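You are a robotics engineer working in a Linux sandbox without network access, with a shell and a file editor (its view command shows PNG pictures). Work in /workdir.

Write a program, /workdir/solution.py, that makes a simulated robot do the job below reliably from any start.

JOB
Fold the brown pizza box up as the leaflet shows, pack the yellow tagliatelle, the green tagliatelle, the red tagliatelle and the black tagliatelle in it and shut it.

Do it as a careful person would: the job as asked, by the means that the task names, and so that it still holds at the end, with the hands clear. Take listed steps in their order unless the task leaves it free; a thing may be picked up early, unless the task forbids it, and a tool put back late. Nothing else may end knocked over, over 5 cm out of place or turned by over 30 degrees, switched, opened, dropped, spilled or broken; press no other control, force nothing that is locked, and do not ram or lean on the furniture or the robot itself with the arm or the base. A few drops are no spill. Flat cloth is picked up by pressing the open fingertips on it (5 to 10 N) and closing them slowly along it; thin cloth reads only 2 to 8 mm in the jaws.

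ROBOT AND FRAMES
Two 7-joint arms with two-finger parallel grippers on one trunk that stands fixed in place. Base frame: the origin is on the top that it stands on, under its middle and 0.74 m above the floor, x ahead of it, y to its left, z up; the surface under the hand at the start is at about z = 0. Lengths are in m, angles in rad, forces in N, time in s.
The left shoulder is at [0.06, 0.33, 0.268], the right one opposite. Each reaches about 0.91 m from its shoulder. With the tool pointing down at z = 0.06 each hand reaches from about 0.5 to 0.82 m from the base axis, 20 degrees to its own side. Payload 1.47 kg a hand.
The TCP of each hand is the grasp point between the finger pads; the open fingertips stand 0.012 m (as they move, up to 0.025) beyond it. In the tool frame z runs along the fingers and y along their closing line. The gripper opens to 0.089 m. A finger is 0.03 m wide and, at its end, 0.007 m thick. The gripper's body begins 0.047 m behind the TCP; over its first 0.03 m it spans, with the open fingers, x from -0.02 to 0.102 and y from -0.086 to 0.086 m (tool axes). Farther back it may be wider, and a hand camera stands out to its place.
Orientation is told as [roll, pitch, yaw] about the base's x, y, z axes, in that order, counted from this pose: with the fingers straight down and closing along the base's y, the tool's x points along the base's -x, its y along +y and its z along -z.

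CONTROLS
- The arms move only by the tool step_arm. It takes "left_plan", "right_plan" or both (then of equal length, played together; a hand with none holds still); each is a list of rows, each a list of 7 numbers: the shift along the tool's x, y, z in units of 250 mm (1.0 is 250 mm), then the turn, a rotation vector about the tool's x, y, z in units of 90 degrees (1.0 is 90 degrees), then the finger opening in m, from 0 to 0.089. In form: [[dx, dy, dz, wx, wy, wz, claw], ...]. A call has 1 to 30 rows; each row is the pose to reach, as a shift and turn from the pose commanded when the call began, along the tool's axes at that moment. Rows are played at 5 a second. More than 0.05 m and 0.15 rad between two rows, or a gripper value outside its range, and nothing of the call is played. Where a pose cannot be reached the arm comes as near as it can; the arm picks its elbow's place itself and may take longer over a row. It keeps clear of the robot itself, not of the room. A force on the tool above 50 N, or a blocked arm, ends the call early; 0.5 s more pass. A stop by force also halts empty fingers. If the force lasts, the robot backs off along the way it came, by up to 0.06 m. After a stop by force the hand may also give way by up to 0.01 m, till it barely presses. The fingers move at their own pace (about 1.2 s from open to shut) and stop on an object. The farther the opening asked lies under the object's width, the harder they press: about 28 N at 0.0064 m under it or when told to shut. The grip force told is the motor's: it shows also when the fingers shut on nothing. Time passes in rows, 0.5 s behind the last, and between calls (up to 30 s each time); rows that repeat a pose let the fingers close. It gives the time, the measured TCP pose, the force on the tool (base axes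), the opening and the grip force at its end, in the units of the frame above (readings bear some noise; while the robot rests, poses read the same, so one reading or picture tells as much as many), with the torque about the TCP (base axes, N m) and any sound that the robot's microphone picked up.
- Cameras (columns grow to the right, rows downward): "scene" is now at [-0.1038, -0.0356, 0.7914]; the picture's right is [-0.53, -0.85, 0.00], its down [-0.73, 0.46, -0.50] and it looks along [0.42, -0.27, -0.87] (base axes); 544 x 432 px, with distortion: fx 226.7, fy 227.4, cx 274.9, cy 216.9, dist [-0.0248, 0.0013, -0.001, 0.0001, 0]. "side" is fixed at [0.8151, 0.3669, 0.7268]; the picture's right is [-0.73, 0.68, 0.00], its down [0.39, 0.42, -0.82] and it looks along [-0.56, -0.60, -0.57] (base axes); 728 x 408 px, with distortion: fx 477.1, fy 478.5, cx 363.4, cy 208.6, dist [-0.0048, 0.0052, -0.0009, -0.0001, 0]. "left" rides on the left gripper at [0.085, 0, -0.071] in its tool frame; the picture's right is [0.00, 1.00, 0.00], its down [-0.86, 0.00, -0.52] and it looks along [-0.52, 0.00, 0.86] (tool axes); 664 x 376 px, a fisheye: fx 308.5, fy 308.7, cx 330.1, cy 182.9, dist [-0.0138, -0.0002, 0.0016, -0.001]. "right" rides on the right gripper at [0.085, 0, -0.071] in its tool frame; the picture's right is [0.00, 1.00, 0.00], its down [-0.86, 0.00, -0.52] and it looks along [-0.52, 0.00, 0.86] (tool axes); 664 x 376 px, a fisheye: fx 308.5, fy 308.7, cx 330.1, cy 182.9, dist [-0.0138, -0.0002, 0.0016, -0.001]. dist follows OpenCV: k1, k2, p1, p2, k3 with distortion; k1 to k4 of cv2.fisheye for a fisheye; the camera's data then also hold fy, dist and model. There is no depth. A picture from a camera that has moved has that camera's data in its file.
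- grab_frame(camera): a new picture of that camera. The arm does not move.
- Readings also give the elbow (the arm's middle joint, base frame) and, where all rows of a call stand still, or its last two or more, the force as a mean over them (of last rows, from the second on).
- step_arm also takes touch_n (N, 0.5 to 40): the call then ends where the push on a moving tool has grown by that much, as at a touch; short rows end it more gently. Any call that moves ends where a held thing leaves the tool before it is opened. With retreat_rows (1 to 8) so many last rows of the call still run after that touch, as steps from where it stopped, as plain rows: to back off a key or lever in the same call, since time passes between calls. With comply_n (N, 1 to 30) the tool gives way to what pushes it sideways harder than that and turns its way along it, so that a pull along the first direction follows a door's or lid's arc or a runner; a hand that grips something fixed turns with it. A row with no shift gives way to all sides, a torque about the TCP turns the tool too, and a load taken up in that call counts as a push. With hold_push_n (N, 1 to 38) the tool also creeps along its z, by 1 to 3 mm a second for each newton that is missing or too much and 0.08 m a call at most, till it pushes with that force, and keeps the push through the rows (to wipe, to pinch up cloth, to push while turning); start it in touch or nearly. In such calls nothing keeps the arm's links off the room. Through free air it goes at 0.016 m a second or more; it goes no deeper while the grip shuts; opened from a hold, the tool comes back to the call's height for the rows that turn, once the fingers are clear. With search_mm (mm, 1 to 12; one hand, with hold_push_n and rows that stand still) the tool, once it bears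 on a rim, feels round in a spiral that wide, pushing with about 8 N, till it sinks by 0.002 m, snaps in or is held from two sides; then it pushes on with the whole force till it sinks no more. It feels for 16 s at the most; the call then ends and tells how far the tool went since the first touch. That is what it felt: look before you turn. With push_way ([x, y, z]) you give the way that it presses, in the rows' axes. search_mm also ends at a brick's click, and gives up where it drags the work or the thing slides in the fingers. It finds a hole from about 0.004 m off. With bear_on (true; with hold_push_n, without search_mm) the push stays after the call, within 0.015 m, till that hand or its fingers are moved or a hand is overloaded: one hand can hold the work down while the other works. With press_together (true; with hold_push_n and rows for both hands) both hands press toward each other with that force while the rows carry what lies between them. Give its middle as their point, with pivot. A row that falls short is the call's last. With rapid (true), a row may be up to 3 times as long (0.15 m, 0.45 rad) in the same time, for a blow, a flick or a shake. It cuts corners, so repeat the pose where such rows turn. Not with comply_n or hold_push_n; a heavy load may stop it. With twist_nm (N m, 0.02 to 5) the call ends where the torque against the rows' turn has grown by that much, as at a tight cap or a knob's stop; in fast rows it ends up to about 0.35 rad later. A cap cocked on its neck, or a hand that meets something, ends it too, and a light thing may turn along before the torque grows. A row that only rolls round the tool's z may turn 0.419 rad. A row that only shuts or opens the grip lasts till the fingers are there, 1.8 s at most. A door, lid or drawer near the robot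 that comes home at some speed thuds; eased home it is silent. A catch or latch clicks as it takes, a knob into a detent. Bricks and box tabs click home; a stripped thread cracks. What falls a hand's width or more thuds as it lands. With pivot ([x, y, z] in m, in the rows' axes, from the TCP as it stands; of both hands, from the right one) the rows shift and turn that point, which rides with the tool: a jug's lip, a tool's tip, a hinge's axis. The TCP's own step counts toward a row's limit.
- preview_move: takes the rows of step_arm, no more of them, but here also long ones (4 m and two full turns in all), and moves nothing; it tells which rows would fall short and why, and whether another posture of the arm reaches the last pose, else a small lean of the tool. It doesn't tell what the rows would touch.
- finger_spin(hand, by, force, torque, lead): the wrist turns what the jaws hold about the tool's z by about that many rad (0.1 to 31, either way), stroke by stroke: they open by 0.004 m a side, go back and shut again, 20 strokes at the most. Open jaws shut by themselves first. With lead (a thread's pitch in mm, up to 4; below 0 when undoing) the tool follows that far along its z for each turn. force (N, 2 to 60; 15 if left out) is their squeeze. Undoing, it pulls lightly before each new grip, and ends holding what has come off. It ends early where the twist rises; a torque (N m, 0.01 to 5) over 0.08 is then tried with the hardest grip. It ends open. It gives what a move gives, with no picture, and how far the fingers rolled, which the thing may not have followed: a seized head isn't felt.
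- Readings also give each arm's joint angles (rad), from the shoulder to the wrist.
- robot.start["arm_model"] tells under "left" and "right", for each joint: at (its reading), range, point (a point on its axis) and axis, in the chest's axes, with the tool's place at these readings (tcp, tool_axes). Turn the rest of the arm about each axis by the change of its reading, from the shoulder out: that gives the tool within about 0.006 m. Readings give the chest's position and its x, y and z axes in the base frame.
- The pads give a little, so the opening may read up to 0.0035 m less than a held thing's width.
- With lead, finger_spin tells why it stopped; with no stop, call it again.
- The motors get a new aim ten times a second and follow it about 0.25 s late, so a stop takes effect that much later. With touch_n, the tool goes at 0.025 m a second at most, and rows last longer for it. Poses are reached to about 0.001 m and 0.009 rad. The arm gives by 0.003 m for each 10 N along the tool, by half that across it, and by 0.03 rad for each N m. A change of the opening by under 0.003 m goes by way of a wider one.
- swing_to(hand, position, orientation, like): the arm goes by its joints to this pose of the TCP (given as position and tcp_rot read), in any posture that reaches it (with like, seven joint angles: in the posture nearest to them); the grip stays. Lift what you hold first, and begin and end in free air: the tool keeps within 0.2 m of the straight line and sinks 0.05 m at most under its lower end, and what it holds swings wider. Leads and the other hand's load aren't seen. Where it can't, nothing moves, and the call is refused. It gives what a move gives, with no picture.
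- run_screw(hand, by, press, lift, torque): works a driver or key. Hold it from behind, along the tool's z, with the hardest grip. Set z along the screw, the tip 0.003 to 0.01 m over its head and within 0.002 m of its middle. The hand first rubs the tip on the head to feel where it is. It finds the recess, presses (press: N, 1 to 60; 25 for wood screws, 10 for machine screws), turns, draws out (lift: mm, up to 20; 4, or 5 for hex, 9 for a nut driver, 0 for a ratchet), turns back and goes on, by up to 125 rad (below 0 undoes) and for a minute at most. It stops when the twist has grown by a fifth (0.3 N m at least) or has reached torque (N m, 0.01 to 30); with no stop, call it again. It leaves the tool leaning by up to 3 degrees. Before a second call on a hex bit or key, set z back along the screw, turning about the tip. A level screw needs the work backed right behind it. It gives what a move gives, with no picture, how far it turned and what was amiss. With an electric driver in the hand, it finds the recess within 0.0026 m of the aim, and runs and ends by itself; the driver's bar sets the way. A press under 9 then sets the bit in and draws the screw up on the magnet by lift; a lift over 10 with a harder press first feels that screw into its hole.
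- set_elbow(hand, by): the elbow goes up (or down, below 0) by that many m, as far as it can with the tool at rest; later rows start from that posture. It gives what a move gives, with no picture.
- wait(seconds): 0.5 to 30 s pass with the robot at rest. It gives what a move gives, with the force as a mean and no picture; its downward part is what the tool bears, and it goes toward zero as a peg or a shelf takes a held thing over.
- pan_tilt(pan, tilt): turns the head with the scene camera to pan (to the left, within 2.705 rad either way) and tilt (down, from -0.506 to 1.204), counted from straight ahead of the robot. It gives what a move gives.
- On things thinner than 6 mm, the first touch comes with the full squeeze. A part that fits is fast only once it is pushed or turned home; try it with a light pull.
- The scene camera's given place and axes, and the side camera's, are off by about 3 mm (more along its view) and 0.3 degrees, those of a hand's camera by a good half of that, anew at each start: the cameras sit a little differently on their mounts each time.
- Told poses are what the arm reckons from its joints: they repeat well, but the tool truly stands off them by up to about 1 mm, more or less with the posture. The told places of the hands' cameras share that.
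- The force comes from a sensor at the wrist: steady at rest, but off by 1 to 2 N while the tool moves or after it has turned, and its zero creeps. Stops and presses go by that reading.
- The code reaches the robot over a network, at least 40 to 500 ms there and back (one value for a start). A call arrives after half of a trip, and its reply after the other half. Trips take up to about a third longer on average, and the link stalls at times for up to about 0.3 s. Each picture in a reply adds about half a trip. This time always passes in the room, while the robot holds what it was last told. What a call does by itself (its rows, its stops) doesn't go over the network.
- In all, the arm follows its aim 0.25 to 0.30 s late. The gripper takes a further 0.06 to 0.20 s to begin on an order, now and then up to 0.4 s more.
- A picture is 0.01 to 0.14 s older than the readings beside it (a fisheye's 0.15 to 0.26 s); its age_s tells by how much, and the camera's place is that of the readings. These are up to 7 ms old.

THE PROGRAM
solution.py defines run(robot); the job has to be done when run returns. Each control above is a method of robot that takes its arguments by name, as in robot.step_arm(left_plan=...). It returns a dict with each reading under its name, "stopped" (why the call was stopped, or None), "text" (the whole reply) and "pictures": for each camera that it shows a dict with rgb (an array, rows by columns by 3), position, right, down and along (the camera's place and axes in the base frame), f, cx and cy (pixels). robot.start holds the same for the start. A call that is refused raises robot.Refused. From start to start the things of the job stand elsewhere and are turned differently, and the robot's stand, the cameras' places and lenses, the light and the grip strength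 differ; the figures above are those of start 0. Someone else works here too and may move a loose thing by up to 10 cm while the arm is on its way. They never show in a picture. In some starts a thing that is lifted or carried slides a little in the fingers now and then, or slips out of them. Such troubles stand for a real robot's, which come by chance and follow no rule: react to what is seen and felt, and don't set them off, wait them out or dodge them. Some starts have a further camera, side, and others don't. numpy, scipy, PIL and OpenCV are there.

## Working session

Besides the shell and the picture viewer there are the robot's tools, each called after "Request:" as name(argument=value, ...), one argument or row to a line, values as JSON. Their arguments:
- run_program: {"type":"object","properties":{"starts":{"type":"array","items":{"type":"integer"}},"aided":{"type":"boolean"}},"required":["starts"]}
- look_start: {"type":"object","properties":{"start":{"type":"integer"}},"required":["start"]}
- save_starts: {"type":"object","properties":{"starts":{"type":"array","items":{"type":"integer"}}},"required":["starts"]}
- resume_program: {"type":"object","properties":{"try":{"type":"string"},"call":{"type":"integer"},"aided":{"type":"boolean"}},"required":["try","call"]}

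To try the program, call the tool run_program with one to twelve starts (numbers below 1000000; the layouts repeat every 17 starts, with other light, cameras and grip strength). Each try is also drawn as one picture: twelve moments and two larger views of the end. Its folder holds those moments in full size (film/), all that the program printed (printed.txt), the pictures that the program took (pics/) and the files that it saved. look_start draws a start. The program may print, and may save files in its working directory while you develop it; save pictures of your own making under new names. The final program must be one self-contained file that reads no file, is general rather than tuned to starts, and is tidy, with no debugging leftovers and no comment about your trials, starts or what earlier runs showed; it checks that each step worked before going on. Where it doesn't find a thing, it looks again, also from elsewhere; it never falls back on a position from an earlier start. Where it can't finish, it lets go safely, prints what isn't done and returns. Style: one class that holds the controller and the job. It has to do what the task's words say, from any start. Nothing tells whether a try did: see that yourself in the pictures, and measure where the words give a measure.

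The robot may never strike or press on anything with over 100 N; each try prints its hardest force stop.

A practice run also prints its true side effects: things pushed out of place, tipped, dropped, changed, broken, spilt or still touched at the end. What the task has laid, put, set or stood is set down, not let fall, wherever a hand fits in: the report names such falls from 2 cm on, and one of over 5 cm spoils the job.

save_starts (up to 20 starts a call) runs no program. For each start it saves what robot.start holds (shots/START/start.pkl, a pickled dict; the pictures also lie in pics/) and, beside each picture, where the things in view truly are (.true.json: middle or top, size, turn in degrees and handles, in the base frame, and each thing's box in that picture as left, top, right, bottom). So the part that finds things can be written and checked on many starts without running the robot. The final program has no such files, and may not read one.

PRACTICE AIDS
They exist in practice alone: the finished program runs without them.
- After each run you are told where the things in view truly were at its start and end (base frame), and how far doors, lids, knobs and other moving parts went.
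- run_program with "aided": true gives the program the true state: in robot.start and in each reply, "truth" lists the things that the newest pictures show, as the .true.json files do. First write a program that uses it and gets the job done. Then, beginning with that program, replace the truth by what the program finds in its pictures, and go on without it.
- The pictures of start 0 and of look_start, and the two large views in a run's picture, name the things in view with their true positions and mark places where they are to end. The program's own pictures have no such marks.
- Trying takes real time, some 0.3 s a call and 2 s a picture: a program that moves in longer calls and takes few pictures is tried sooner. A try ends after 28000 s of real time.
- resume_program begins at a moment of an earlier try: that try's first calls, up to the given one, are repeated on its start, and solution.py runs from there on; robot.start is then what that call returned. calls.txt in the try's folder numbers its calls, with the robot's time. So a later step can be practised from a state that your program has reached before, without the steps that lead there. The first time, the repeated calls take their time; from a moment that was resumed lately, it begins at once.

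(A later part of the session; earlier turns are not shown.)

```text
truly, parts that move: brown pizza box right front ear turns from 90 (shut) to 0 (open) degrees: -0 at the start, -58.1 to 170.6 on the way, 89.6 at the end; brown pizza box right side turns from 90 (shut) to 0 (open) degrees: 0 at the start, -0.1 to 154.6 on the way, 90.7 at the end; brown pizza box front wall turns from 90 (shut) to 0 (open) degrees: -0 at the start, -0.5 to 90.6 on the way, 89.5 at the end; brown pizza box wall top turns from 90 (shut) to 0 (open) degrees: -0 at the start, -0 to 82.2 on the way, 80.9 at the end; brown pizza box inner wall turns from 90 (shut) to 0 (open) degrees: -0 at the start, -0 to 130 on the way, 98.2 at the end; brown pizza box right back ear turns from 90 (shut) to 0 (open) degrees: 0 at the start, -58.1 to 158 on the way, 89.5 at the end; brown pizza box back wall turns from 90 (shut) to 0 (open) degrees: -0 at the start, -1.3 to 90.5 on the way, 88 at the end; brown pizza box left front ear turns from 90 (shut) to 0 (open) degrees: -0 at the start, -32.6 to 159.6 on the way, 89.6 at the end
124 s: left side done.
195 s: right side done.
219 s: right front ear done.
238 s: left back ear done.
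270 s: right back ear done.
335 s: left front ear done.
394 s: inner wall done.
464 s: left lid wing done.
Looking again, as the left arm was stopped.
555 s: lid flap done.
692 s: right lid wing done.
745 s: back wall done.
790 s: yellow done.
836 s: green done.
880 s: red done.
927 s: black done.
1038 s: lid done.
The box is folded, packed and shut.

start 208: the program ran to its end; ended at 1012 s after 612 calls; force stops 0; side effects: none; picture: runs/073_start208/film.png
truly, at the start (base frame, m): brown pizza box middle [0.103, -0.156, 0.002], turned 43.0 degrees; yellow tagliatelle middle [0.537, -0.093, 0.014], turned 163.0 degrees; brown pizza box inside top [0.102, -0.155, 0.003], turned 43.0 degrees; green tagliatelle middle [0.658, -0.174, 0.014], turned 90.0 degrees; red tagliatelle middle [0.365, -0.344, 0.026], turned -164.0 degrees; black tagliatelle middle [0.403, -0.423, 0.026], turned -124.0 degrees; leaflet middle [0.297, 0.072, 0.133], turned -31.0 degrees; pasta board middle [0.339, -0.405, 0.006], turned -64.0 degrees; brown pizza box right front ear middle [0.273, -0.164, 0.002], turned to -0.0 degrees (shut 90.0, open 0.0); brown pizza box right side middle [0.189, -0.075, 0.002], turned to 0.0 degrees (shut 90.0, open 0.0); crumb tray middle [0.559, -0.318, 0.01], turned 42.0 degrees; brown pizza box inner wall middle [0.228, -0.289, 0.002], turned to -0.0 degrees (shut 90.0, open 0.0); brown pizza box wall top middle [0.208, -0.267, 0.002], turned to -0.0 degrees (shut 90.0, open 0.0); brown pizza box front wall middle [0.188, -0.245, 0.002], turned to -0.0 degrees (shut 90.0, open 0.0)
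truly, at the end (base frame, m): brown pizza box middle [-0.244, 0.062, 0.002], turned -171.0 degrees; yellow tagliatelle middle [-0.271, 0.019, 0.017], turned 179.0 degrees; brown pizza box inside top [-0.244, 0.06, 0.003], turned -171.0 degrees; black tagliatelle middle [-0.208, 0.105, 0.017], turned -18.0 degrees; brown pizza box wall top middle [-0.259, 0.154, 0.055], turned to 78.5 degrees (shut 90.0, open 0.0); brown pizza box inner wall middle [-0.258, 0.151, 0.03], turned to 100.6 degrees (shut 90.0, open 0.0); brown pizza box front wall middle [-0.259, 0.158, 0.028], turned to 89.6 degrees (shut 90.0, open 0.0); brown pizza box lid flap middle [-0.258, 0.146, 0.027], turned to 85.8 degrees (shut 90.0, open 0.0); brown pizza box right front ear middle [-0.32, 0.145, 0.028], turned to 89.6 degrees (shut 90.0, open 0.0); brown pizza box lid middle [-0.243, 0.055, 0.052], turned to 94.0 degrees (shut 90.0, open 0.0); brown pizza box back wall middle [-0.229, -0.034, 0.028], turned to 87.7 degrees (shut 90.0, open 0.0); brown pizza box left back ear middle [-0.168, -0.021, 0.028], turned to 89.5 degrees (shut 90.0, open 0.0); brown pizza box right back ear middle [-0.291, -0.04, 0.028], turned to 89.5 degrees (shut 90.0, open 0.0); brown pizza box left lid wing middle [-0.158, 0.071, 0.031], turned to 91.6 degrees (shut 90.0, open 0.0); brown pizza box left side middle [-0.154, 0.076, 0.028], turned to 90.0 degrees (shut 90.0, open 0.0); brown pizza box right lid wing middle [-0.33, 0.044, 0.031], turned to 89.8 degrees (shut 90.0, open 0.0)
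truly, parts that move: brown pizza box right front ear turns from 90 (shut) to 0 (open) degrees: -0 at the start, -58.1 to 158.8 on the way, 89.6 at the end; brown pizza box right side turns from 90 (shut) to 0 (open) degrees: 0 at the start, 0 to 154.6 on the way, 90 at the end; brown pizza box inner wall turns from 90 (shut) to 0 (open) degrees: -0 at the start, -0 to 131 on the way, 100.6 at the end; brown pizza box wall top turns from 90 (shut) to 0 (open) degrees: -0 at the start, -0 to 80.5 on the way, 78.5 at the end; brown pizza box front wall turns from 90 (shut) to 0 (open) degrees: -0 at the start, -0.2 to 90.6 on the way, 89.6 at the end; brown pizza box right back ear turns from 90 (shut) to 0 (open) degrees: 0 at the start, -58 to 160.3 on the way, 89.5 at the end; brown pizza box back wall turns from 90 (shut) to 0 (open) degrees: -0 at the start, -0.5 to 90.5 on the way, 87.7 at the end; brown pizza box left side turns from 90 (shut) to 0 (open) degrees: 0 at the start, 0 to 152.6 on the way, 90 at the end
139 s: left side done.
215 s: right side done.
239 s: right front ear done.
261 s: left back ear done.
290 s: right back ear done.
355 s: left front ear done.
419 s: inner wall done.
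518 s: right lid wing done.
555 s: left lid wing done.
616 s: lid flap done.
689 s: back wall done.
739 s: yellow done.
792 s: green done.
837 s: red done.
894 s: black done.
1011 s: lid done.
The box is folded, packed and shut.

start 209: the program ran to its end; ended at 900 s after 572 calls; force stops 0; side effects: none; picture: runs/073_start209/film.png
truly, at the start (base frame, m): brown pizza box middle [0.167, -0.132, 0.002], turned -3.0 degrees; yellow tagliatelle middle [0.384, -0.414, 0.014], turned 77.0 degrees; brown pizza box inside top [0.167, -0.13, 0.003], turned -3.0 degrees; green tagliatelle middle [0.505, -0.682, 0.014], turned 15.0 degrees; red tagliatelle middle [0.173, -0.475, 0.026], turned -178.0 degrees; black tagliatelle middle [0.192, -0.561, 0.026], turned -138.0 degrees; leaflet middle [0.431, -0.055, 0.133], turned -92.0 degrees; pasta board middle [0.134, -0.528, 0.006], turned -78.0 degrees; brown pizza box right back ear middle [0.291, -0.016, 0.002], turned to 0.0 degrees (shut 90.0, open 0.0); brown pizza box right lid wing middle [0.288, 0.107, 0.002], turned to 0.0 degrees (shut 90.0, open 0.0); brown pizza box right side middle [0.285, -0.138, 0.002], turned to 0.0 degrees (shut 90.0, open 0.0); crumb tray middle [0.37, -0.62, 0.01], turned -3.0 degrees; brown pizza box back wall middle [0.174, -0.009, 0.002], turned to -0.0 degrees (shut 90.0, open 0.0); brown pizza box right front ear middle [0.279, -0.261, 0.002], turned to -0.0 degrees (shut 90.0, open 0.0); brown pizza box lid middle [0.18, 0.109, 0.002], turned to 0.0 degrees (shut 90.0, open 0.0)
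truly, at the end (base frame, m): brown pizza box middle [0.197, -0.052, 0.002], turned -6.0 degrees; yellow tagliatelle middle [0.241, -0.018, 0.017], turned 167.0 degrees; brown pizza box inside top [0.198, -0.05, 0.003], turned -6.0 degrees; green tagliatelle middle [0.164, -0.011, 0.017], turned 15.0 degrees; brown pizza box back wall middle [0.208, 0.045, 0.028], turned to 87.7 degrees (shut 90.0, open 0.0); brown pizza box right back ear middle [0.269, 0.035, 0.028], turned to 89.5 degrees (shut 90.0, open 0.0); brown pizza box left back ear middle [0.145, 0.048, 0.028], turned to 89.5 degrees (shut 90.0, open 0.0); crumb tray middle [0.37, -0.62, 0.01], turned -3.0 degrees; brown pizza box lid middle [0.198, -0.045, 0.052], turned to 93.6 degrees (shut 90.0, open 0.0); brown pizza box right lid wing middle [0.284, -0.057, 0.031], turned to 89.8 degrees (shut 90.0, open 0.0); brown pizza box right side middle [0.289, -0.062, 0.028], turned to 89.8 degrees (shut 90.0, open 0.0); leaflet middle [0.431, -0.055, 0.133], turned -92.0 degrees; brown pizza box left lid wing middle [0.112, -0.039, 0.031], turned to 92.2 degrees (shut 90.0, open 0.0); brown pizza box left side middle [0.106, -0.042, 0.028], turned to 89.5 degrees (shut 90.0, open 0.0); brown pizza box wall top middle [0.188, -0.145, 0.054], turned to 92.8 degrees (shut 90.0, open 0.0); brown pizza box lid flap middle [0.188, -0.136, 0.028], turned to 86.2 degrees (shut 90.0, open 0.0)
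truly, parts that move: brown pizza box right back ear turns from 90 (shut) to 0 (open) degrees: 0 at the start, -21.8 to 160.7 on the way, 89.5 at the end; brown pizza box right lid wing turns from 90 (shut) to 0 (open) degrees: 0 at the start, 0 to 152.3 on the way, 89.8 at the end; brown pizza box right side turns from 90 (shut) to 0 (open) degrees: 0 at the start, 0 to 145.7 on the way, 89.8 at the end; brown pizza box back wall turns from 90 (shut) to 0 (open) degrees: -0 at the start, -0.2 to 90.5 on the way, 87.7 at the end; brown pizza box right front ear turns from 90 (shut) to 0 (open) degrees: -0 at the start, -21.5 to 157.9 on the way, 89.6 at the end; brown pizza box lid turns from 90 (shut) to 0 (open) degrees: 0 at the start, -13.7 to 93.6 on the way, 93.6 at the end; brown pizza box inner wall turns from 90 (shut) to 0 (open) degrees: -0 at the start, -0 to 110.7 on the way, 86.5 at the end; brown pizza box lid flap turns from 90 (shut) to 0 (open) degrees: 0 at the start, 0 to 112.2 on the way, 86.2 at the end
Looking again, as the arms found no way to the box.
121 s: right side done.
193 s: left side done.
233 s: right front ear done.
287 s: right back ear done.
342 s: left back ear done.
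381 s: left front ear done.
474 s: inner wall done.
510 s: lid flap done.
571 s: right lid wing done.
629 s: left lid wing done.
690 s: back wall done.
722 s: yellow done.
749 s: green done.
773 s: red done.
799 s: black done.
900 s: lid done.
The box is folded, packed and shut.

start 210: the program ran to its end; ended at 992 s after 648 calls; force stops 0; side effects: none; picture: runs/073_start210/film.png
truly, at the start (base frame, m): brown pizza box middle [0.188, 0.133, 0.002], turned 9.0 degrees; yellow tagliatelle middle [0.432, -0.129, 0.014], turned 86.0 degrees; brown pizza box inside top [0.188, 0.135, 0.003], turned 9.0 degrees; green tagliatelle middle [0.567, -0.309, 0.014], turned 40.0 degrees; red tagliatelle middle [0.222, -0.136, 0.026], turned 169.0 degrees; black tagliatelle middle [0.221, -0.224, 0.026], turned -151.0 degrees; leaflet middle [0.489, 0.166, 0.133], turned -82.0 degrees; crumb tray middle [0.37, -0.32, 0.01], turned -3.0 degrees; brown pizza box right front ear middle [0.324, 0.032, 0.002], turned to -0.0 degrees (shut 90.0, open 0.0); brown pizza box right side middle [0.304, 0.153, 0.002], turned to 0.0 degrees (shut 90.0, open 0.0); brown pizza box front wall middle [0.208, 0.012, 0.002], turned to -0.0 degrees (shut 90.0, open 0.0); brown pizza box wall top middle [0.213, -0.018, 0.002], turned to -0.0 degrees (shut 90.0, open 0.0); brown pizza box inner wall middle [0.218, -0.047, 0.002], turned to -0.0 degrees (shut 90.0, open 0.0); brown pizza box right back ear middle [0.284, 0.274, 0.002], turned to 0.0 degrees (shut 90.0, open 0.0); brown pizza box back wall middle [0.168, 0.255, 0.002], turned to -0.0 degrees (shut 90.0, open 0.0); brown pizza box left front ear middle [0.091, -0.007, 0.002], turned to -0.0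 degrees (shut 90.0, open 0.0)
truly, at the end (base frame, m): brown pizza box middle [0.273, 0.185, 0.002], turned 5.0 degrees; yellow tagliatelle middle [0.306, 0.253, 0.017], turned -104.0 degrees; brown pizza box inside top [0.273, 0.187, 0.003], turned 5.0 degrees; green tagliatelle middle [0.227, 0.246, 0.017], turned -56.0 degrees; red tagliatelle middle [0.308, 0.199, 0.017], turned -84.0 degrees; black tagliatelle middle [0.232, 0.192, 0.017], turned -78.0 degrees; brown pizza box wall top middle [0.281, 0.092, 0.055], turned to 78.1 degrees (shut 90.0, open 0.0); brown pizza box lid flap middle [0.281, 0.1, 0.038], turned to 88.7 degrees (shut 90.0, open 0.0); brown pizza box front wall middle [0.282, 0.089, 0.028], turned to 89.6 degrees (shut 90.0, open 0.0); brown pizza box left front ear middle [0.219, 0.086, 0.028], turned to 89.6 degrees (shut 90.0, open 0.0); brown pizza box inner wall middle [0.281, 0.096, 0.03], turned to 101.0 degrees (shut 90.0, open 0.0); brown pizza box back wall middle [0.264, 0.282, 0.028], turned to 87.5 degrees (shut 90.0, open 0.0); brown pizza box right back ear middle [0.327, 0.284, 0.028], turned to 89.5 degrees (shut 90.0, open 0.0); brown pizza box right front ear middle [0.343, 0.097, 0.028], turned to 89.6 degrees (shut 90.0, open 0.0); brown pizza box lid middle [0.272, 0.192, 0.057], turned to 90.7 degrees (shut 90.0, open 0.0); brown pizza box left back ear middle [0.203, 0.272, 0.028], turned to 89.5 degrees (shut 90.0, open 0.0)
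truly, parts that move: brown pizza box right front ear turns from 90 (shut) to 0 (open) degrees: -0 at the start, -28.9 to 159.9 on the way, 89.6 at the end; brown pizza box right side turns from 90 (shut) to 0 (open) degrees: 0 at the start, 0 to 148.6 on the way, 89.8 at the end; brown pizza box front wall turns from 90 (shut) to 0 (open) degrees: -0 at the start, -0.2 to 90.6 on the way, 89.6 at the end; brown pizza box wall top turns from 90 (shut) to 0 (open) degrees: -0 at the start, -0.5 to 80.4 on the way, 78.1 at the end; brown pizza box inner wall turns from 90 (shut) to 0 (open) degrees: -0 at the start, -0 to 130.3 on the way, 101 at the end; brown pizza box right back ear turns from 90 (shut) to 0 (open) degrees: 0 at the start, -29.4 to 159.1 on the way, 89.5 at the end; brown pizza box back wall turns from 90 (shut) to 0 (open) degrees: -0 at the start, -0.3 to 90.5 on the way, 87.5 at the end; brown pizza box left front ear turns from 90 (shut) to 0 (open) degrees: -0 at the start, -45.7 to 159.3 on the way, 89.6 at the end
57 s: right side done.
110 s: left side done.
136 s: left front ear done.
164 s: right front ear done.
224 s: right back ear done.
341 s: left back ear done.
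430 s: inner wall done.
468 s: lid flap done.
561 s: left lid wing done.
603 s: right lid wing done.
668 s: back wall done.
706 s: yellow done.
Looking again, as it slipped out of the fingers.
744 s: green done.
768 s: red done.
793 s: black done.
991 s: lid done.
The box is folded, packed and shut.

start 211: the program ran to its end; ended at 993 s after 603 calls; force stops 0; side effects: none; picture: runs/073_start211/film.png
truly, at the start (base frame, m): brown pizza box middle [0.123, -0.159, 0.002], turned 5.0 degrees; yellow tagliatelle middle [0.473, -0.533, 0.014], turned 110.0 degrees; brown pizza box inside top [0.123, -0.157, 0.003], turned 5.0 degrees; green tagliatelle middle [0.576, -0.662, 0.014], turned -10.0 degrees; red tagliatelle middle [0.178, -0.489, 0.026], turned 158.0 degrees; black tagliatelle middle [0.16, -0.575, 0.026], turned -162.0 degrees; leaflet middle [0.476, -0.168, 0.133], turned -81.0 degrees; brown pizza box right back ear middle [0.229, -0.026, 0.002], turned to 0.0 degrees (shut 90.0, open 0.0); brown pizza box right side middle [0.241, -0.148, 0.002], turned to 0.0 degrees (shut 90.0, open 0.0); pasta board middle [0.12, -0.521, 0.006], turned -102.0 degrees; brown pizza box right lid wing middle [0.208, 0.095, 0.002], turned to 0.0 degrees (shut 90.0, open 0.0); brown pizza box right front ear middle [0.252, -0.27, 0.002], turned to -0.0 degrees (shut 90.0, open 0.0); brown pizza box back wall middle [0.112, -0.036, 0.002], turned to -0.0 degrees (shut 90.0, open 0.0)
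truly, at the end (base frame, m): brown pizza box middle [0.234, 0.104, 0.002], turned -42.0 degrees; yellow tagliatelle middle [0.293, 0.104, 0.017], turned -101.0 degrees; brown pizza box inside top [0.235, 0.105, 0.003], turned -42.0 degrees; green tagliatelle middle [0.237, 0.157, 0.017], turned 170.0 degrees; red tagliatelle middle [0.24, 0.049, 0.017], turned -110.0 degrees; black tagliatelle middle [0.182, 0.1, 0.017], turned -77.0 degrees; brown pizza box wall top middle [0.171, 0.034, 0.055], turned to 79.6 degrees (shut 90.0, open 0.0); brown pizza box inner wall middle [0.173, 0.037, 0.03], turned to 99.5 degrees (shut 90.0, open 0.0); brown pizza box front wall middle [0.169, 0.032, 0.028], turned to 89.6 degrees (shut 90.0, open 0.0); brown pizza box lid flap middle [0.177, 0.041, 0.028], turned to 86.0 degrees (shut 90.0, open 0.0); brown pizza box left front ear middle [0.125, 0.076, 0.028], turned to 89.6 degrees (shut 90.0, open 0.0); brown pizza box lid middle [0.239, 0.109, 0.052], turned to 93.8 degrees (shut 90.0, open 0.0); brown pizza box back wall middle [0.3, 0.176, 0.028], turned to 87.7 degrees (shut 90.0, open 0.0); brown pizza box right lid wing middle [0.301, 0.048, 0.031], turned to 91.1 degrees (shut 90.0, open 0.0); brown pizza box right side middle [0.302, 0.042, 0.028], turned to 90.0 degrees (shut 90.0, open 0.0); brown pizza box left lid wing middle [0.172, 0.165, 0.031], turned to 90.9 degrees (shut 90.0, open 0.0)
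truly, parts that move: brown pizza box right back ear turns from 90 (shut) to 0 (open) degrees: 0 at the start, -49.4 to 162 on the way, 89.5 at the end; brown pizza box right side turns from 90 (shut) to 0 (open) degrees: 0 at the start, -0.1 to 152.2 on the way, 90 at the end; brown pizza box right lid wing turns from 90 (shut) to 0 (open) degrees: 0 at the start, 0 to 154.6 on the way, 91.1 at the end; brown pizza box right front ear turns from 90 (shut) to 0 (open) degrees: -0 at the start, -49.4 to 163.6 on the way, 89.6 at the end; brown pizza box back wall turns from 90 (shut) to 0 (open) degrees: -0 at the start, -0.2 to 90.5 on the way, 87.7 at the end; brown pizza box inner wall turns from 90 (shut) to 0 (open) degrees: -0 at the start, -0 to 126.3 on the way, 99.5 at the end; brown pizza box front wall turns from 90 (shut) to 0 (open) degrees: -0 at the start, -0.2 to 90.6 on the way, 89.6 at the end; brown pizza box wall top turns from 90 (shut) to 0 (open) degrees: -0 at the start, -0 to 80.9 on the way, 79.6 at the end
100 s: left side done.
169 s: right side done.
193 s: right back ear done.
239 s: right front ear done.
413 s: left back ear done.
475 s: left front ear done.
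540 s: inner wall done.
592 s: lid flap done.
661 s: left lid wing done.
733 s: right lid wing done.
772 s: back wall done.
804 s: yellow done.
840 s: green done.
Looking again, as it slipped out of the fingers.
893 s: red done.
924 s: black done.
991 s: lid done.
The box is folded, packed and shut.

start 216: the program ran to its end; ended at 1024 s after 561 calls; force stops 0; side effects: none; picture: runs/073_start216/film.png
truly, at the start (base frame, m): brown pizza box middle [0.185, -0.145, 0.002], turned 9.0 degrees; yellow tagliatelle middle [0.46, -0.458, 0.014], turned 86.0 degrees; brown pizza box inside top [0.185, -0.143, 0.003], turned 9.0 degrees; green tagliatelle middle [0.501, -0.556, 0.014], turned -6.0 degrees; red tagliatelle middle [0.191, -0.439, 0.026], turned 177.0 degrees; black tagliatelle middle [0.202, -0.526, 0.026], turned -143.0 degrees; leaflet middle [0.452, -0.123, 0.133], turned -82.0 degrees; brown pizza box right side middle [0.302, -0.126, 0.002], turned to 0.0 degrees (shut 90.0, open 0.0); brown pizza box right back ear middle [0.283, -0.005, 0.002], turned to 0.0 degrees (shut 90.0, open 0.0); brown pizza box right front ear middle [0.321, -0.247, 0.002], turned to -0.0 degrees (shut 90.0, open 0.0); brown pizza box right lid wing middle [0.253, 0.114, 0.002], turned to 0.0 degrees (shut 90.0, open 0.0); pasta board middle [0.147, -0.489, 0.006], turned -83.0 degrees; brown pizza box back wall middle [0.166, -0.023, 0.002], turned to -0.0 degrees (shut 90.0, open 0.0); brown pizza box front wall middle [0.205, -0.267, 0.002], turned to -0.0 degrees (shut 90.0, open 0.0); brown pizza box wall top middle [0.21, -0.296, 0.002], turned to -0.0 degrees (shut 90.0, open 0.0); crumb tray middle [0.37, -0.62, 0.01], turned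 -3.0 degrees
truly, at the end (base frame, m): brown pizza box middle [0.251, -0.296, 0.002], turned 7.0 degrees; yellow tagliatelle middle [0.287, -0.251, 0.017], turned 1.0 degrees; brown pizza box inside top [0.251, -0.294, 0.003], turned 7.0 degrees; green tagliatelle middle [0.21, -0.263, 0.017], turned 113.0 degrees; red tagliatelle middle [0.296, -0.328, 0.017], turned 25.0 degrees; brown pizza box wall top middle [0.263, -0.389, 0.055], turned to 78.8 degrees (shut 90.0, open 0.0); brown pizza box right front ear middle [0.325, -0.381, 0.028], turned to 89.6 degrees (shut 90.0, open 0.0); brown pizza box front wall middle [0.264, -0.392, 0.028], turned to 89.6 degrees (shut 90.0, open 0.0); brown pizza box inner wall middle [0.263, -0.385, 0.03], turned to 100.3 degrees (shut 90.0, open 0.0); brown pizza box lid flap middle [0.262, -0.38, 0.028], turned to 86.2 degrees (shut 90.0, open 0.0); brown pizza box back wall middle [0.239, -0.199, 0.028], turned to 87.7 degrees (shut 90.0, open 0.0); brown pizza box right back ear middle [0.301, -0.195, 0.028], turned to 89.5 degrees (shut 90.0, open 0.0); leaflet middle [0.456, -0.123, 0.133], turned -83.0 degrees; brown pizza box left front ear middle [0.201, -0.396, 0.028], turned to 89.6 degrees (shut 90.0, open 0.0); brown pizza box lid middle [0.25, -0.289, 0.052], turned to 93.7 degrees (shut 90.0, open 0.0); brown pizza box right lid wing middle [0.337, -0.281, 0.031], turned to 89.8 degrees (shut 90.0, open 0.0)
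truly, parts that move: brown pizza box right side turns from 90 (shut) to 0 (open) degrees: 0 at the start, 0 to 147.8 on the way, 89.7 at the end; brown pizza box right back ear turns from 90 (shut) to 0 (open) degrees: 0 at the start, -27.8 to 163.2 on the way, 89.5 at the end; brown pizza box right front ear turns from 90 (shut) to 0 (open) degrees: -0 at the start, -27.5 to 158.8 on the way, 89.6 at the end; brown pizza box right lid wing turns from 90 (shut) to 0 (open) degrees: 0 at the start, 0 to 152.3 on the way, 89.8 at the end; brown pizza box back wall turns from 90 (shut) to 0 (open) degrees: -0 at the start, -0.4 to 90.5 on the way, 87.7 at the end; brown pizza box front wall turns from 90 (shut) to 0 (open) degrees: -0 at the start, -0.1 to 90.6 on the way, 89.6 at the end; brown pizza box wall top turns from 90 (shut) to 0 (open) degrees: -0 at the start, -0 to 80.4 on the way, 78.8 at the end; brown pizza box inner wall turns from 90 (shut) to 0 (open) degrees: -0 at the start, -0 to 128.9 on the way, 100.3 at the end
95 s: right side done.
195 s: left side done.
226 s: right front ear done.
252 s: left back ear done.
329 s: left front ear done.
404 s: right back ear done.
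521 s: inner wall done.
572 s: lid flap done.
646 s: right lid wing done.
701 s: left lid wing done.
747 s: back wall done.
783 s: yellow done.
824 s: green done.
Looking again, as it slipped out of the fingers.
875 s: red done.
910 s: black done.
1021 s: lid done.
The box is folded, packed and shut.

start 217: the program ran to its end; ended at 1840 s after 1041 calls; force stops 1, the hardest at 50 N; side effects: none; picture: runs/073_start217/film.png
truly, at the start (base frame, m): brown pizza box middle [0.196, -0.169, 0.002], turned -6.0 degrees; yellow tagliatelle middle [0.465, -0.525, 0.014], turned 112.0 degrees; brown pizza box inside top [0.196, -0.167, 0.003], turned -6.0 degrees; green tagliatelle middle [0.524, -0.661, 0.014], turned -13.0 degrees; red tagliatelle middle [0.187, -0.447, 0.026], turned -177.0 degrees; black tagliatelle middle [0.207, -0.532, 0.026], turned -137.0 degrees; leaflet middle [0.466, -0.191, 0.133], turned -86.0 degrees; brown pizza box right back ear middle [0.326, -0.059, 0.002], turned to 0.0 degrees (shut 90.0, open 0.0); brown pizza box right lid wing middle [0.329, 0.063, 0.002], turned to 0.0 degrees (shut 90.0, open 0.0); brown pizza box right side middle [0.313, -0.181, 0.002], turned to 0.0 degrees (shut 90.0, open 0.0); brown pizza box back wall middle [0.209, -0.046, 0.002], turned to -0.0 degrees (shut 90.0, open 0.0); brown pizza box lid middle [0.222, 0.071, 0.002], turned to 0.0 degrees (shut 90.0, open 0.0); pasta board middle [0.149, -0.501, 0.006], turned -77.0 degrees; brown pizza box lid flap middle [0.234, 0.184, 0.002], turned to 0.0 degrees (shut 90.0, open 0.0); brown pizza box right front ear middle [0.3, -0.303, 0.002], turned to -0.0 degrees (shut 90.0, open 0.0); brown pizza box left back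 ear middle [0.092, -0.034, 0.002], turned to 0.0 degrees (shut 90.0, open 0.0)
truly, at the end (base frame, m): brown pizza box middle [0.302, 0.112, 0.002], turned -51.0 degrees; yellow tagliatelle middle [0.359, 0.104, 0.017], turned 178.0 degrees; brown pizza box inside top [0.303, 0.113, 0.003], turned -51.0 degrees; green tagliatelle middle [0.308, 0.159, 0.017], turned 115.0 degrees; red tagliatelle middle [0.296, 0.062, 0.017], turned -81.0 degrees; black tagliatelle middle [0.248, 0.116, 0.017], turned -69.0 degrees; brown pizza box wall top middle [0.23, 0.052, 0.055], turned to 90.8 degrees (shut 90.0, open 0.0); brown pizza box lid flap middle [0.544, 0.31, 0.104], turned to 66.6 degrees (shut 90.0, open 0.0); brown pizza box left lid wing middle [0.422, 0.321, 0.062], turned to 92.4 degrees (shut 90.0, open 0.0); brown pizza box lid middle [0.482, 0.259, 0.042], turned to 26.0 degrees (shut 90.0, open 0.0); brown pizza box right lid wing middle [0.534, 0.186, 0.062], turned to 83.3 degrees (shut 90.0, open 0.0); brown pizza box front wall middle [0.227, 0.05, 0.028], turned to 89.5 degrees (shut 90.0, open 0.0); brown pizza box inner wall middle [0.233, 0.055, 0.028], turned to 88.4 degrees (shut 90.0, open 0.0); brown pizza box right front ear middle [0.269, 0.004, 0.028], turned to 89.6 degrees (shut 90.0, open 0.0); brown pizza box left back ear middle [0.345, 0.236, 0.028], turned to 49.8 degrees (shut 90.0, open 0.0); brown pizza box left front ear middle [0.19, 0.101, 0.028], turned to 89.6 degrees (shut 90.0, open 0.0)
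truly, parts that move: brown pizza box right back ear turns from 90 (shut) to 0 (open) degrees: 0 at the start, -21.7 to 158.3 on the way, 86.9 at the end; brown pizza box right lid wing turns from 90 (shut) to 0 (open) degrees: 0 at the start, 0 to 152.1 on the way, 83.3 at the end; brown pizza box right side turns from 90 (shut) to 0 (open) degrees: 0 at the start, 0 to 145.6 on the way, 89.4 at the end; brown pizza box back wall turns from 90 (shut) to 0 (open) degrees: -0 at the start, -3.8 to 4.1 on the way, -0 at the end; brown pizza box lid turns from 90 (shut) to 0 (open) degrees: 0 at the start, -0.3 to 93.4 on the way, 26 at the end; brown pizza box lid flap turns from 90 (shut) to 0 (open) degrees: 0 at the start, 0 to 112.2 on the way, 66.6 at the end; brown pizza box right front ear turns from 90 (shut) to 0 (open) degrees: -0 at the start, -21.4 to 162.3 on the way, 89.6 at the end; brown pizza box left back ear turns from 90 (shut) to 0 (open) degrees: 0 at the start, -42.7 to 92.6 on the way, 49.8 at the end
91 s: right side done.
167 s: left side done.
192 s: right back ear done.
261 s: right front ear done.
337 s: left back ear done.
375 s: left front ear done.
474 s: inner wall done.
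526 s: lid flap done.
597 s: left lid wing done.
671 s: right lid wing done.
713 s: back wall done.
750 s: yellow done.
786 s: green done.
817 s: red done.
848 s: black done.
1478 s: back wall done.
Not finished: could not fold the lid.

start 218: the program ran to its end; ended at 810 s after 563 calls; force stops 0; side effects: none; picture: runs/073_start218/film.png
truly, at the start (base frame, m): brown pizza box middle [0.061, 0.166, 0.002], turned -6.0 degrees; yellow tagliatelle middle [0.545, -0.12, 0.014], turned 92.0 degrees; brown pizza box inside top [0.061, 0.168, 0.003], turned -6.0 degrees; green tagliatelle middle [0.536, -0.273, 0.014], turned 26.0 degrees; red tagliatelle middle [0.191, -0.137, 0.026], turned 173.0 degrees; black tagliatelle middle [0.196, -0.225, 0.026], turned -147.0 degrees; leaflet middle [0.48, 0.202, 0.133], turned -88.0 degrees; crumb tray middle [0.37, -0.32, 0.01], turned -3.0 degrees; brown pizza box right side middle [0.179, 0.154, 0.002], turned to 0.0 degrees (shut 90.0, open 0.0); brown pizza box right back ear middle [0.19, 0.276, 0.002], turned to 0.0 degrees (shut 90.0, open 0.0); brown pizza box right front ear middle [0.166, 0.032, 0.002], turned to -0.0 degrees (shut 90.0, open 0.0); pasta board middle [0.144, -0.183, 0.006], turned -87.0 degrees; brown pizza box right lid wing middle [0.193, 0.399, 0.002], turned to 0.0 degrees (shut 90.0, open 0.0)
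truly, at the end (base frame, m): brown pizza box middle [0.266, 0.396, 0.002], turned 178.0 degrees; yellow tagliatelle middle [0.228, 0.355, 0.017], turned 7.0 degrees; green tagliatelle middle [0.303, 0.355, 0.017], turned -180.0 degrees; red tagliatelle middle [0.23, 0.431, 0.017], turned 47.0 degrees; brown pizza box lid middle [0.266, 0.389, 0.052], turned to 93.7 degrees (shut 90.0, open 0.0); brown pizza box left back ear middle [0.325, 0.301, 0.028], turned to 89.5 degrees (shut 90.0, open 0.0); brown pizza box back wall middle [0.263, 0.299, 0.028], turned to 87.8 degrees (shut 90.0, open 0.0); brown pizza box left lid wing middle [0.353, 0.39, 0.031], turned to 90.6 degrees (shut 90.0, open 0.0); brown pizza box left side middle [0.358, 0.393, 0.028], turned to 89.8 degrees (shut 90.0, open 0.0); leaflet middle [0.486, 0.204, 0.133], turned -87.0 degrees; brown pizza box right lid wing middle [0.18, 0.395, 0.031], turned to 91.6 degrees (shut 90.0, open 0.0); brown pizza box wall top middle [0.269, 0.49, 0.055], turned to 88.8 degrees (shut 90.0, open 0.0); brown pizza box right side middle [0.175, 0.399, 0.028], turned to 89.7 degrees (shut 90.0, open 0.0); brown pizza box lid flap middle [0.269, 0.482, 0.028], turned to 86.1 degrees (shut 90.0, open 0.0); brown pizza box left front ear middle [0.331, 0.488, 0.028], turned to 89.6 degrees (shut 90.0, open 0.0); brown pizza box inner wall middle [0.269, 0.486, 0.029], turned to 90.4 degrees (shut 90.0, open 0.0)
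truly, parts that move: brown pizza box right side turns from 90 (shut) to 0 (open) degrees: 0 at the start, 0 to 147.7 on the way, 89.7 at the end; brown pizza box right back ear turns from 90 (shut) to 0 (open) degrees: 0 at the start, -27.8 to 156.5 on the way, 89.5 at the end; brown pizza box right front ear turns from 90 (shut) to 0 (open) degrees: -0 at the start, -27.4 to 157.2 on the way, 89.6 at the end; brown pizza box right lid wing turns from 90 (shut) to 0 (open) degrees: 0 at the start, 0 to 155.7 on the way, 91.6 at the end; brown pizza box left side turns from 90 (shut) to 0 (open) degrees: -0 at the start, -0.1 to 149.5 on the way, 89.8 at the end; brown pizza box front wall turns from 90 (shut) to 0 (open) degrees: -0 at the start, -0.2 to 90.6 on the way, 89.5 at the end; brown pizza box back wall turns from 90 (shut) to 0 (open) degrees: -0 at the start, -2.2 to 90.5 on the way, 87.8 at the end; brown pizza box wall top turns from 90 (shut) to 0 (open) degrees: -0 at the start, -0.7 to 90.3 on the way, 88.8 at the end
77 s: right side done.
146 s: left side done.
174 s: right back ear done.
206 s: right front ear done.
246 s: left front ear done.
302 s: left back ear done.
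382 s: inner wall done.
421 s: lid flap done.
521 s: left lid wing done.
590 s: right lid wing done.
622 s: back wall done.
652 s: yellow done.
678 s: green done.
Looking again, as it is not where it was.
710 s: red done.
Looking again, as it is not where it was.
748 s: black done.
810 s: lid done.
The box is folded, packed and shut.

start 219: the program ran to its end; ended at 769 s after 501 calls; force stops 0; side effects: none; picture: runs/073_start219/film.png
truly, at the start (base frame, m): brown pizza box middle [0.199, -0.126, 0.002], turned -23.0 degrees; yellow tagliatelle middle [0.466, -0.539, 0.014], turned 92.0 degrees; brown pizza box inside top [0.2, -0.124, 0.003], turned -23.0 degrees; green tagliatelle middle [0.548, -0.529, 0.014], turned 12.0 degrees; red tagliatelle middle [0.251, -0.437, 0.026], turned 173.0 degrees; black tagliatelle middle [0.255, -0.525, 0.026], turned -147.0 degrees; leaflet middle [0.512, -0.179, 0.133], turned -92.0 degrees; brown pizza box right back ear middle [0.355, -0.059, 0.002], turned to 0.0 degrees (shut 90.0, open 0.0); brown pizza box right lid wing middle [0.394, 0.057, 0.002], turned to 0.0 degrees (shut 90.0, open 0.0); brown pizza box right side middle [0.308, -0.172, 0.002], turned to 0.0 degrees (shut 90.0, open 0.0); brown pizza box back wall middle [0.247, -0.012, 0.002], turned to -0.0 degrees (shut 90.0, open 0.0); brown pizza box lid middle [0.293, 0.096, 0.002], turned to 0.0 degrees (shut 90.0, open 0.0); brown pizza box right front ear middle [0.26, -0.285, 0.002], turned to -0.0 degrees (shut 90.0, open 0.0); brown pizza box lid flap middle [0.338, 0.201, 0.002], turned to 0.0 degrees (shut 90.0, open 0.0); brown pizza box front wall middle [0.151, -0.239, 0.002], turned to -0.0 degrees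 (shut 90.0, open 0.0); brown pizza box left back ear middle [0.138, 0.033, 0.002], turned to 0.0 degrees (shut 90.0, open 0.0)
truly, at the end (base frame, m): brown pizza box middle [0.289, -0.057, 0.002], turned -7.0 degrees; yellow tagliatelle middle [0.331, -0.024, 0.017], turned -78.0 degrees; green tagliatelle middle [0.254, -0.012, 0.017], turned -69.0 degrees; red tagliatelle middle [0.323, -0.096, 0.017], turned -26.0 degrees; black tagliatelle middle [0.25, -0.09, 0.017], turned -77.0 degrees; brown pizza box back wall middle [0.301, 0.04, 0.028], turned to 87.7 degrees (shut 90.0, open 0.0); brown pizza box right back ear middle [0.362, 0.028, 0.028], turned to 89.5 degrees (shut 90.0, open 0.0); brown pizza box left back ear middle [0.238, 0.043, 0.028], turned to 89.5 degrees (shut 90.0, open 0.0); brown pizza box lid middle [0.29, -0.05, 0.052], turned to 93.7 degrees (shut 90.0, open 0.0); brown pizza box right lid wing middle [0.376, -0.064, 0.031], turned to 89.9 degrees (shut 90.0, open 0.0); brown pizza box right side middle [0.38, -0.068, 0.028], turned to 90.0 degrees (shut 90.0, open 0.0); brown pizza box left lid wing middle [0.204, -0.043, 0.031], turned to 92.4 degrees (shut 90.0, open 0.0); brown pizza box left side middle [0.198, -0.047, 0.028], turned to 89.7 degrees (shut 90.0, open 0.0); brown pizza box wall top middle [0.279, -0.15, 0.055], turned to 78.7 degrees (shut 90.0, open 0.0); brown pizza box lid flap middle [0.28, -0.142, 0.028], turned to 86.2 degrees (shut 90.0, open 0.0); brown pizza box inner wall middle [0.279, -0.147, 0.03], turned to 100.4 degrees (shut 90.0, open 0.0)
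truly, parts that move: brown pizza box right back ear turns from 90 (shut) to 0 (open) degrees: 0 at the start, -50.4 to 162.6 on the way, 89.5 at the end; brown pizza box right lid wing turns from 90 (shut) to 0 (open) degrees: 0 at the start, 0 to 152.4 on the way, 89.9 at the end; brown pizza box right side turns from 90 (shut) to 0 (open) degrees: 0 at the start, -0.1 to 152.4 on the way, 90 at the end; brown pizza box back wall turns from 90 (shut) to 0 (open) degrees: -0 at the start, -0.4 to 90.5 on the way, 87.7 at the end; brown pizza box lid turns from 90 (shut) to 0 (open) degrees: 0 at the start, -2.9 to 93.7 on the way, 93.7 at the end; brown pizza box right front ear turns from 90 (shut) to 0 (open) degrees: -0 at the start, -50.4 to 162.7 on the way, 89.6 at the end; brown pizza box lid flap turns from 90 (shut) to 0 (open) degrees: 0 at the start, 0 to 111.8 on the way, 86.2 at the end; brown pizza box front wall turns from 90 (shut) to 0 (open) degrees: -0 at the start, -0.2 to 90.6 on the way, 89.6 at the end
60 s: left side done.
159 s: right side done.
186 s: right front ear done.
209 s: left back ear done.
242 s: right back ear done.
300 s: left front ear done.
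363 s: inner wall done.
409 s: lid flap done.
449 s: right lid wing done.
514 s: left lid wing done.
551 s: back wall done.
595 s: yellow done.
624 s: green done.
654 s: red done.
684 s: black done.
768 s: lid done.
The box is folded, packed and shut.

start 220: the program ran to its end; ended at 1175 s after 775 calls; force stops 0; side effects: none; picture: runs/073_start220/film.png
truly, at the start (base frame, m): brown pizza box middle [0.163, -0.131, 0.002], turned -6.0 degrees; yellow tagliatelle middle [0.493, -0.523, 0.014], turned 69.0 degrees; brown pizza box inside top [0.163, -0.129, 0.003], turned -6.0 degrees; green tagliatelle middle [0.55, -0.626, 0.014], turned 16.0 degrees; red tagliatelle middle [0.298, -0.435, 0.026], turned 170.0 degrees; black tagliatelle middle [0.297, -0.523, 0.026], turned -150.0 degrees; leaflet middle [0.434, -0.063, 0.133], turned -91.0 degrees; brown pizza box right back ear middle [0.294, -0.022, 0.002], turned to 0.0 degrees (shut 90.0, open 0.0); brown pizza box right lid wing middle [0.298, 0.1, 0.002], turned to 0.0 degrees (shut 90.0, open 0.0); brown pizza box right side middle [0.28, -0.144, 0.002], turned to 0.0 degrees (shut 90.0, open 0.0); brown pizza box back wall middle [0.177, -0.008, 0.002], turned to -0.0 degrees (shut 90.0, open 0.0); brown pizza box lid middle [0.19, 0.109, 0.002], turned to 0.0 degrees (shut 90.0, open 0.0); brown pizza box right front ear middle [0.266, -0.266, 0.002], turned to -0.0 degrees (shut 90.0, open 0.0); brown pizza box lid flap middle [0.203, 0.222, 0.002], turned to 0.0 degrees (shut 90.0, open 0.0)
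truly, at the end (base frame, m): brown pizza box middle [0.463, 0.324, 0.002], turned 111.0 degrees; yellow tagliatelle middle [0.413, 0.345, 0.017], turned -86.0 degrees; brown pizza box inside top [0.462, 0.323, 0.003], turned 111.0 degrees; green tagliatelle middle [0.444, 0.274, 0.017], turned 114.0 degrees; red tagliatelle middle [0.484, 0.374, 0.017], turned -2.0 degrees; black tagliatelle middle [0.512, 0.301, 0.017], turned 9.0 degrees; brown pizza box back wall middle [0.373, 0.288, 0.028], turned to 87.8 degrees (shut 90.0, open 0.0); brown pizza box left back ear middle [0.399, 0.231, 0.028], turned to 89.7 degrees (shut 90.0, open 0.0); brown pizza box right back ear middle [0.354, 0.348, 0.028], turned to 89.6 degrees (shut 90.0, open 0.0); brown pizza box lid middle [0.457, 0.321, 0.052], turned to 93.7 degrees (shut 90.0, open 0.0); leaflet middle [0.437, -0.062, 0.133], turned -91.0 degrees; brown pizza box left lid wing middle [0.491, 0.242, 0.031], turned to 91.9 degrees (shut 90.0, open 0.0); brown pizza box left side middle [0.497, 0.238, 0.028], turned to 89.5 degrees (shut 90.0, open 0.0); brown pizza box right lid wing middle [0.428, 0.403, 0.031], turned to 91.6 degrees (shut 90.0, open 0.0); brown pizza box right side middle [0.43, 0.409, 0.028], turned to 89.5 degrees (shut 90.0, open 0.0); brown pizza box wall top middle [0.551, 0.358, 0.054], turned to 91.1 degrees (shut 90.0, open 0.0)
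truly, parts that move: brown pizza box right back ear turns from 90 (shut) to 0 (open) degrees: 0 at the start, -26.7 to 158.8 on the way, 89.6 at the end; brown pizza box right lid wing turns from 90 (shut) to 0 (open) degrees: 0 at the start, 0 to 155.5 on the way, 91.6 at the end; brown pizza box right side turns from 90 (shut) to 0 (open) degrees: 0 at the start, 0 to 147.4 on the way, 89.5 at the end; brown pizza box back wall turns from 90 (shut) to 0 (open) degrees: -0 at the start, -0.3 to 90.5 on the way, 87.8 at the end; brown pizza box lid turns from 90 (shut) to 0 (open) degrees: 0 at the start, -3 to 93.7 on the way, 93.7 at the end; brown pizza box right front ear turns from 90 (shut) to 0 (open) degrees: -0 at the start, -26.4 to 158.3 on the way, 89.6 at the end; brown pizza box lid flap turns from 90 (shut) to 0 (open) degrees: 0 at the start, 0 to 109.6 on the way, 86.1 at the end; brown pizza box front wall turns from 90 (shut) to 0 (open) degrees: -0 at the start, -0.1 to 90.5 on the way, 89.5 at the end
127 s: right side done.
196 s: left side done.
253 s: right front ear done.
314 s: right back ear done.
366 s: left front ear done.
408 s: left back ear done.
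655 s: inner wall done.
748 s: left lid wing done.
784 s: lid flap done.
842 s: right lid wing done.
896 s: back wall done.
Looking again, as it slipped out of the fingers.
945 s: yellow done.
985 s: green done.
1028 s: red done.
1075 s: black done.
1174 s: lid done.
The box is folded, packed and shut.
```

```bash
cd /workdir; ls runs/073_start210 runs/073_start210/film; ls runs/073_start210/pics | tail -20; grep -c . runs/073_start217/calls.txt; sed -n 1,5p runs/073_start217/calls.txt
```

```text
runs/073_start210:
calls.txt
film
film.png
pics
printed.txt
solution.py

runs/073_start210/film:
00_0s.png
01_82s.png
02_164s.png
03_341s.png
04_464s.png
05_561s.png
06_668s.png
07_744s.png
08_793s.png
09_865s.png
10_934s.png
11_992s.png
647_left.json
647_left.png
648_right.json
648_right.png
670_scene.json
670_scene.png
671_left.json
671_left.png
672_right.json
672_right.png
674_right.json
674_right.png
677_left.json
677_left.png
678_scene.json
678_scene.png
679_left.json
679_left.png
680_right.json
680_right.png
1041
1 1.4 s step_arm
2 2.6 s step_arm
3 5.3 s swing_to
4 5.7 s grab_frame
5 8.0 s swing_to
```

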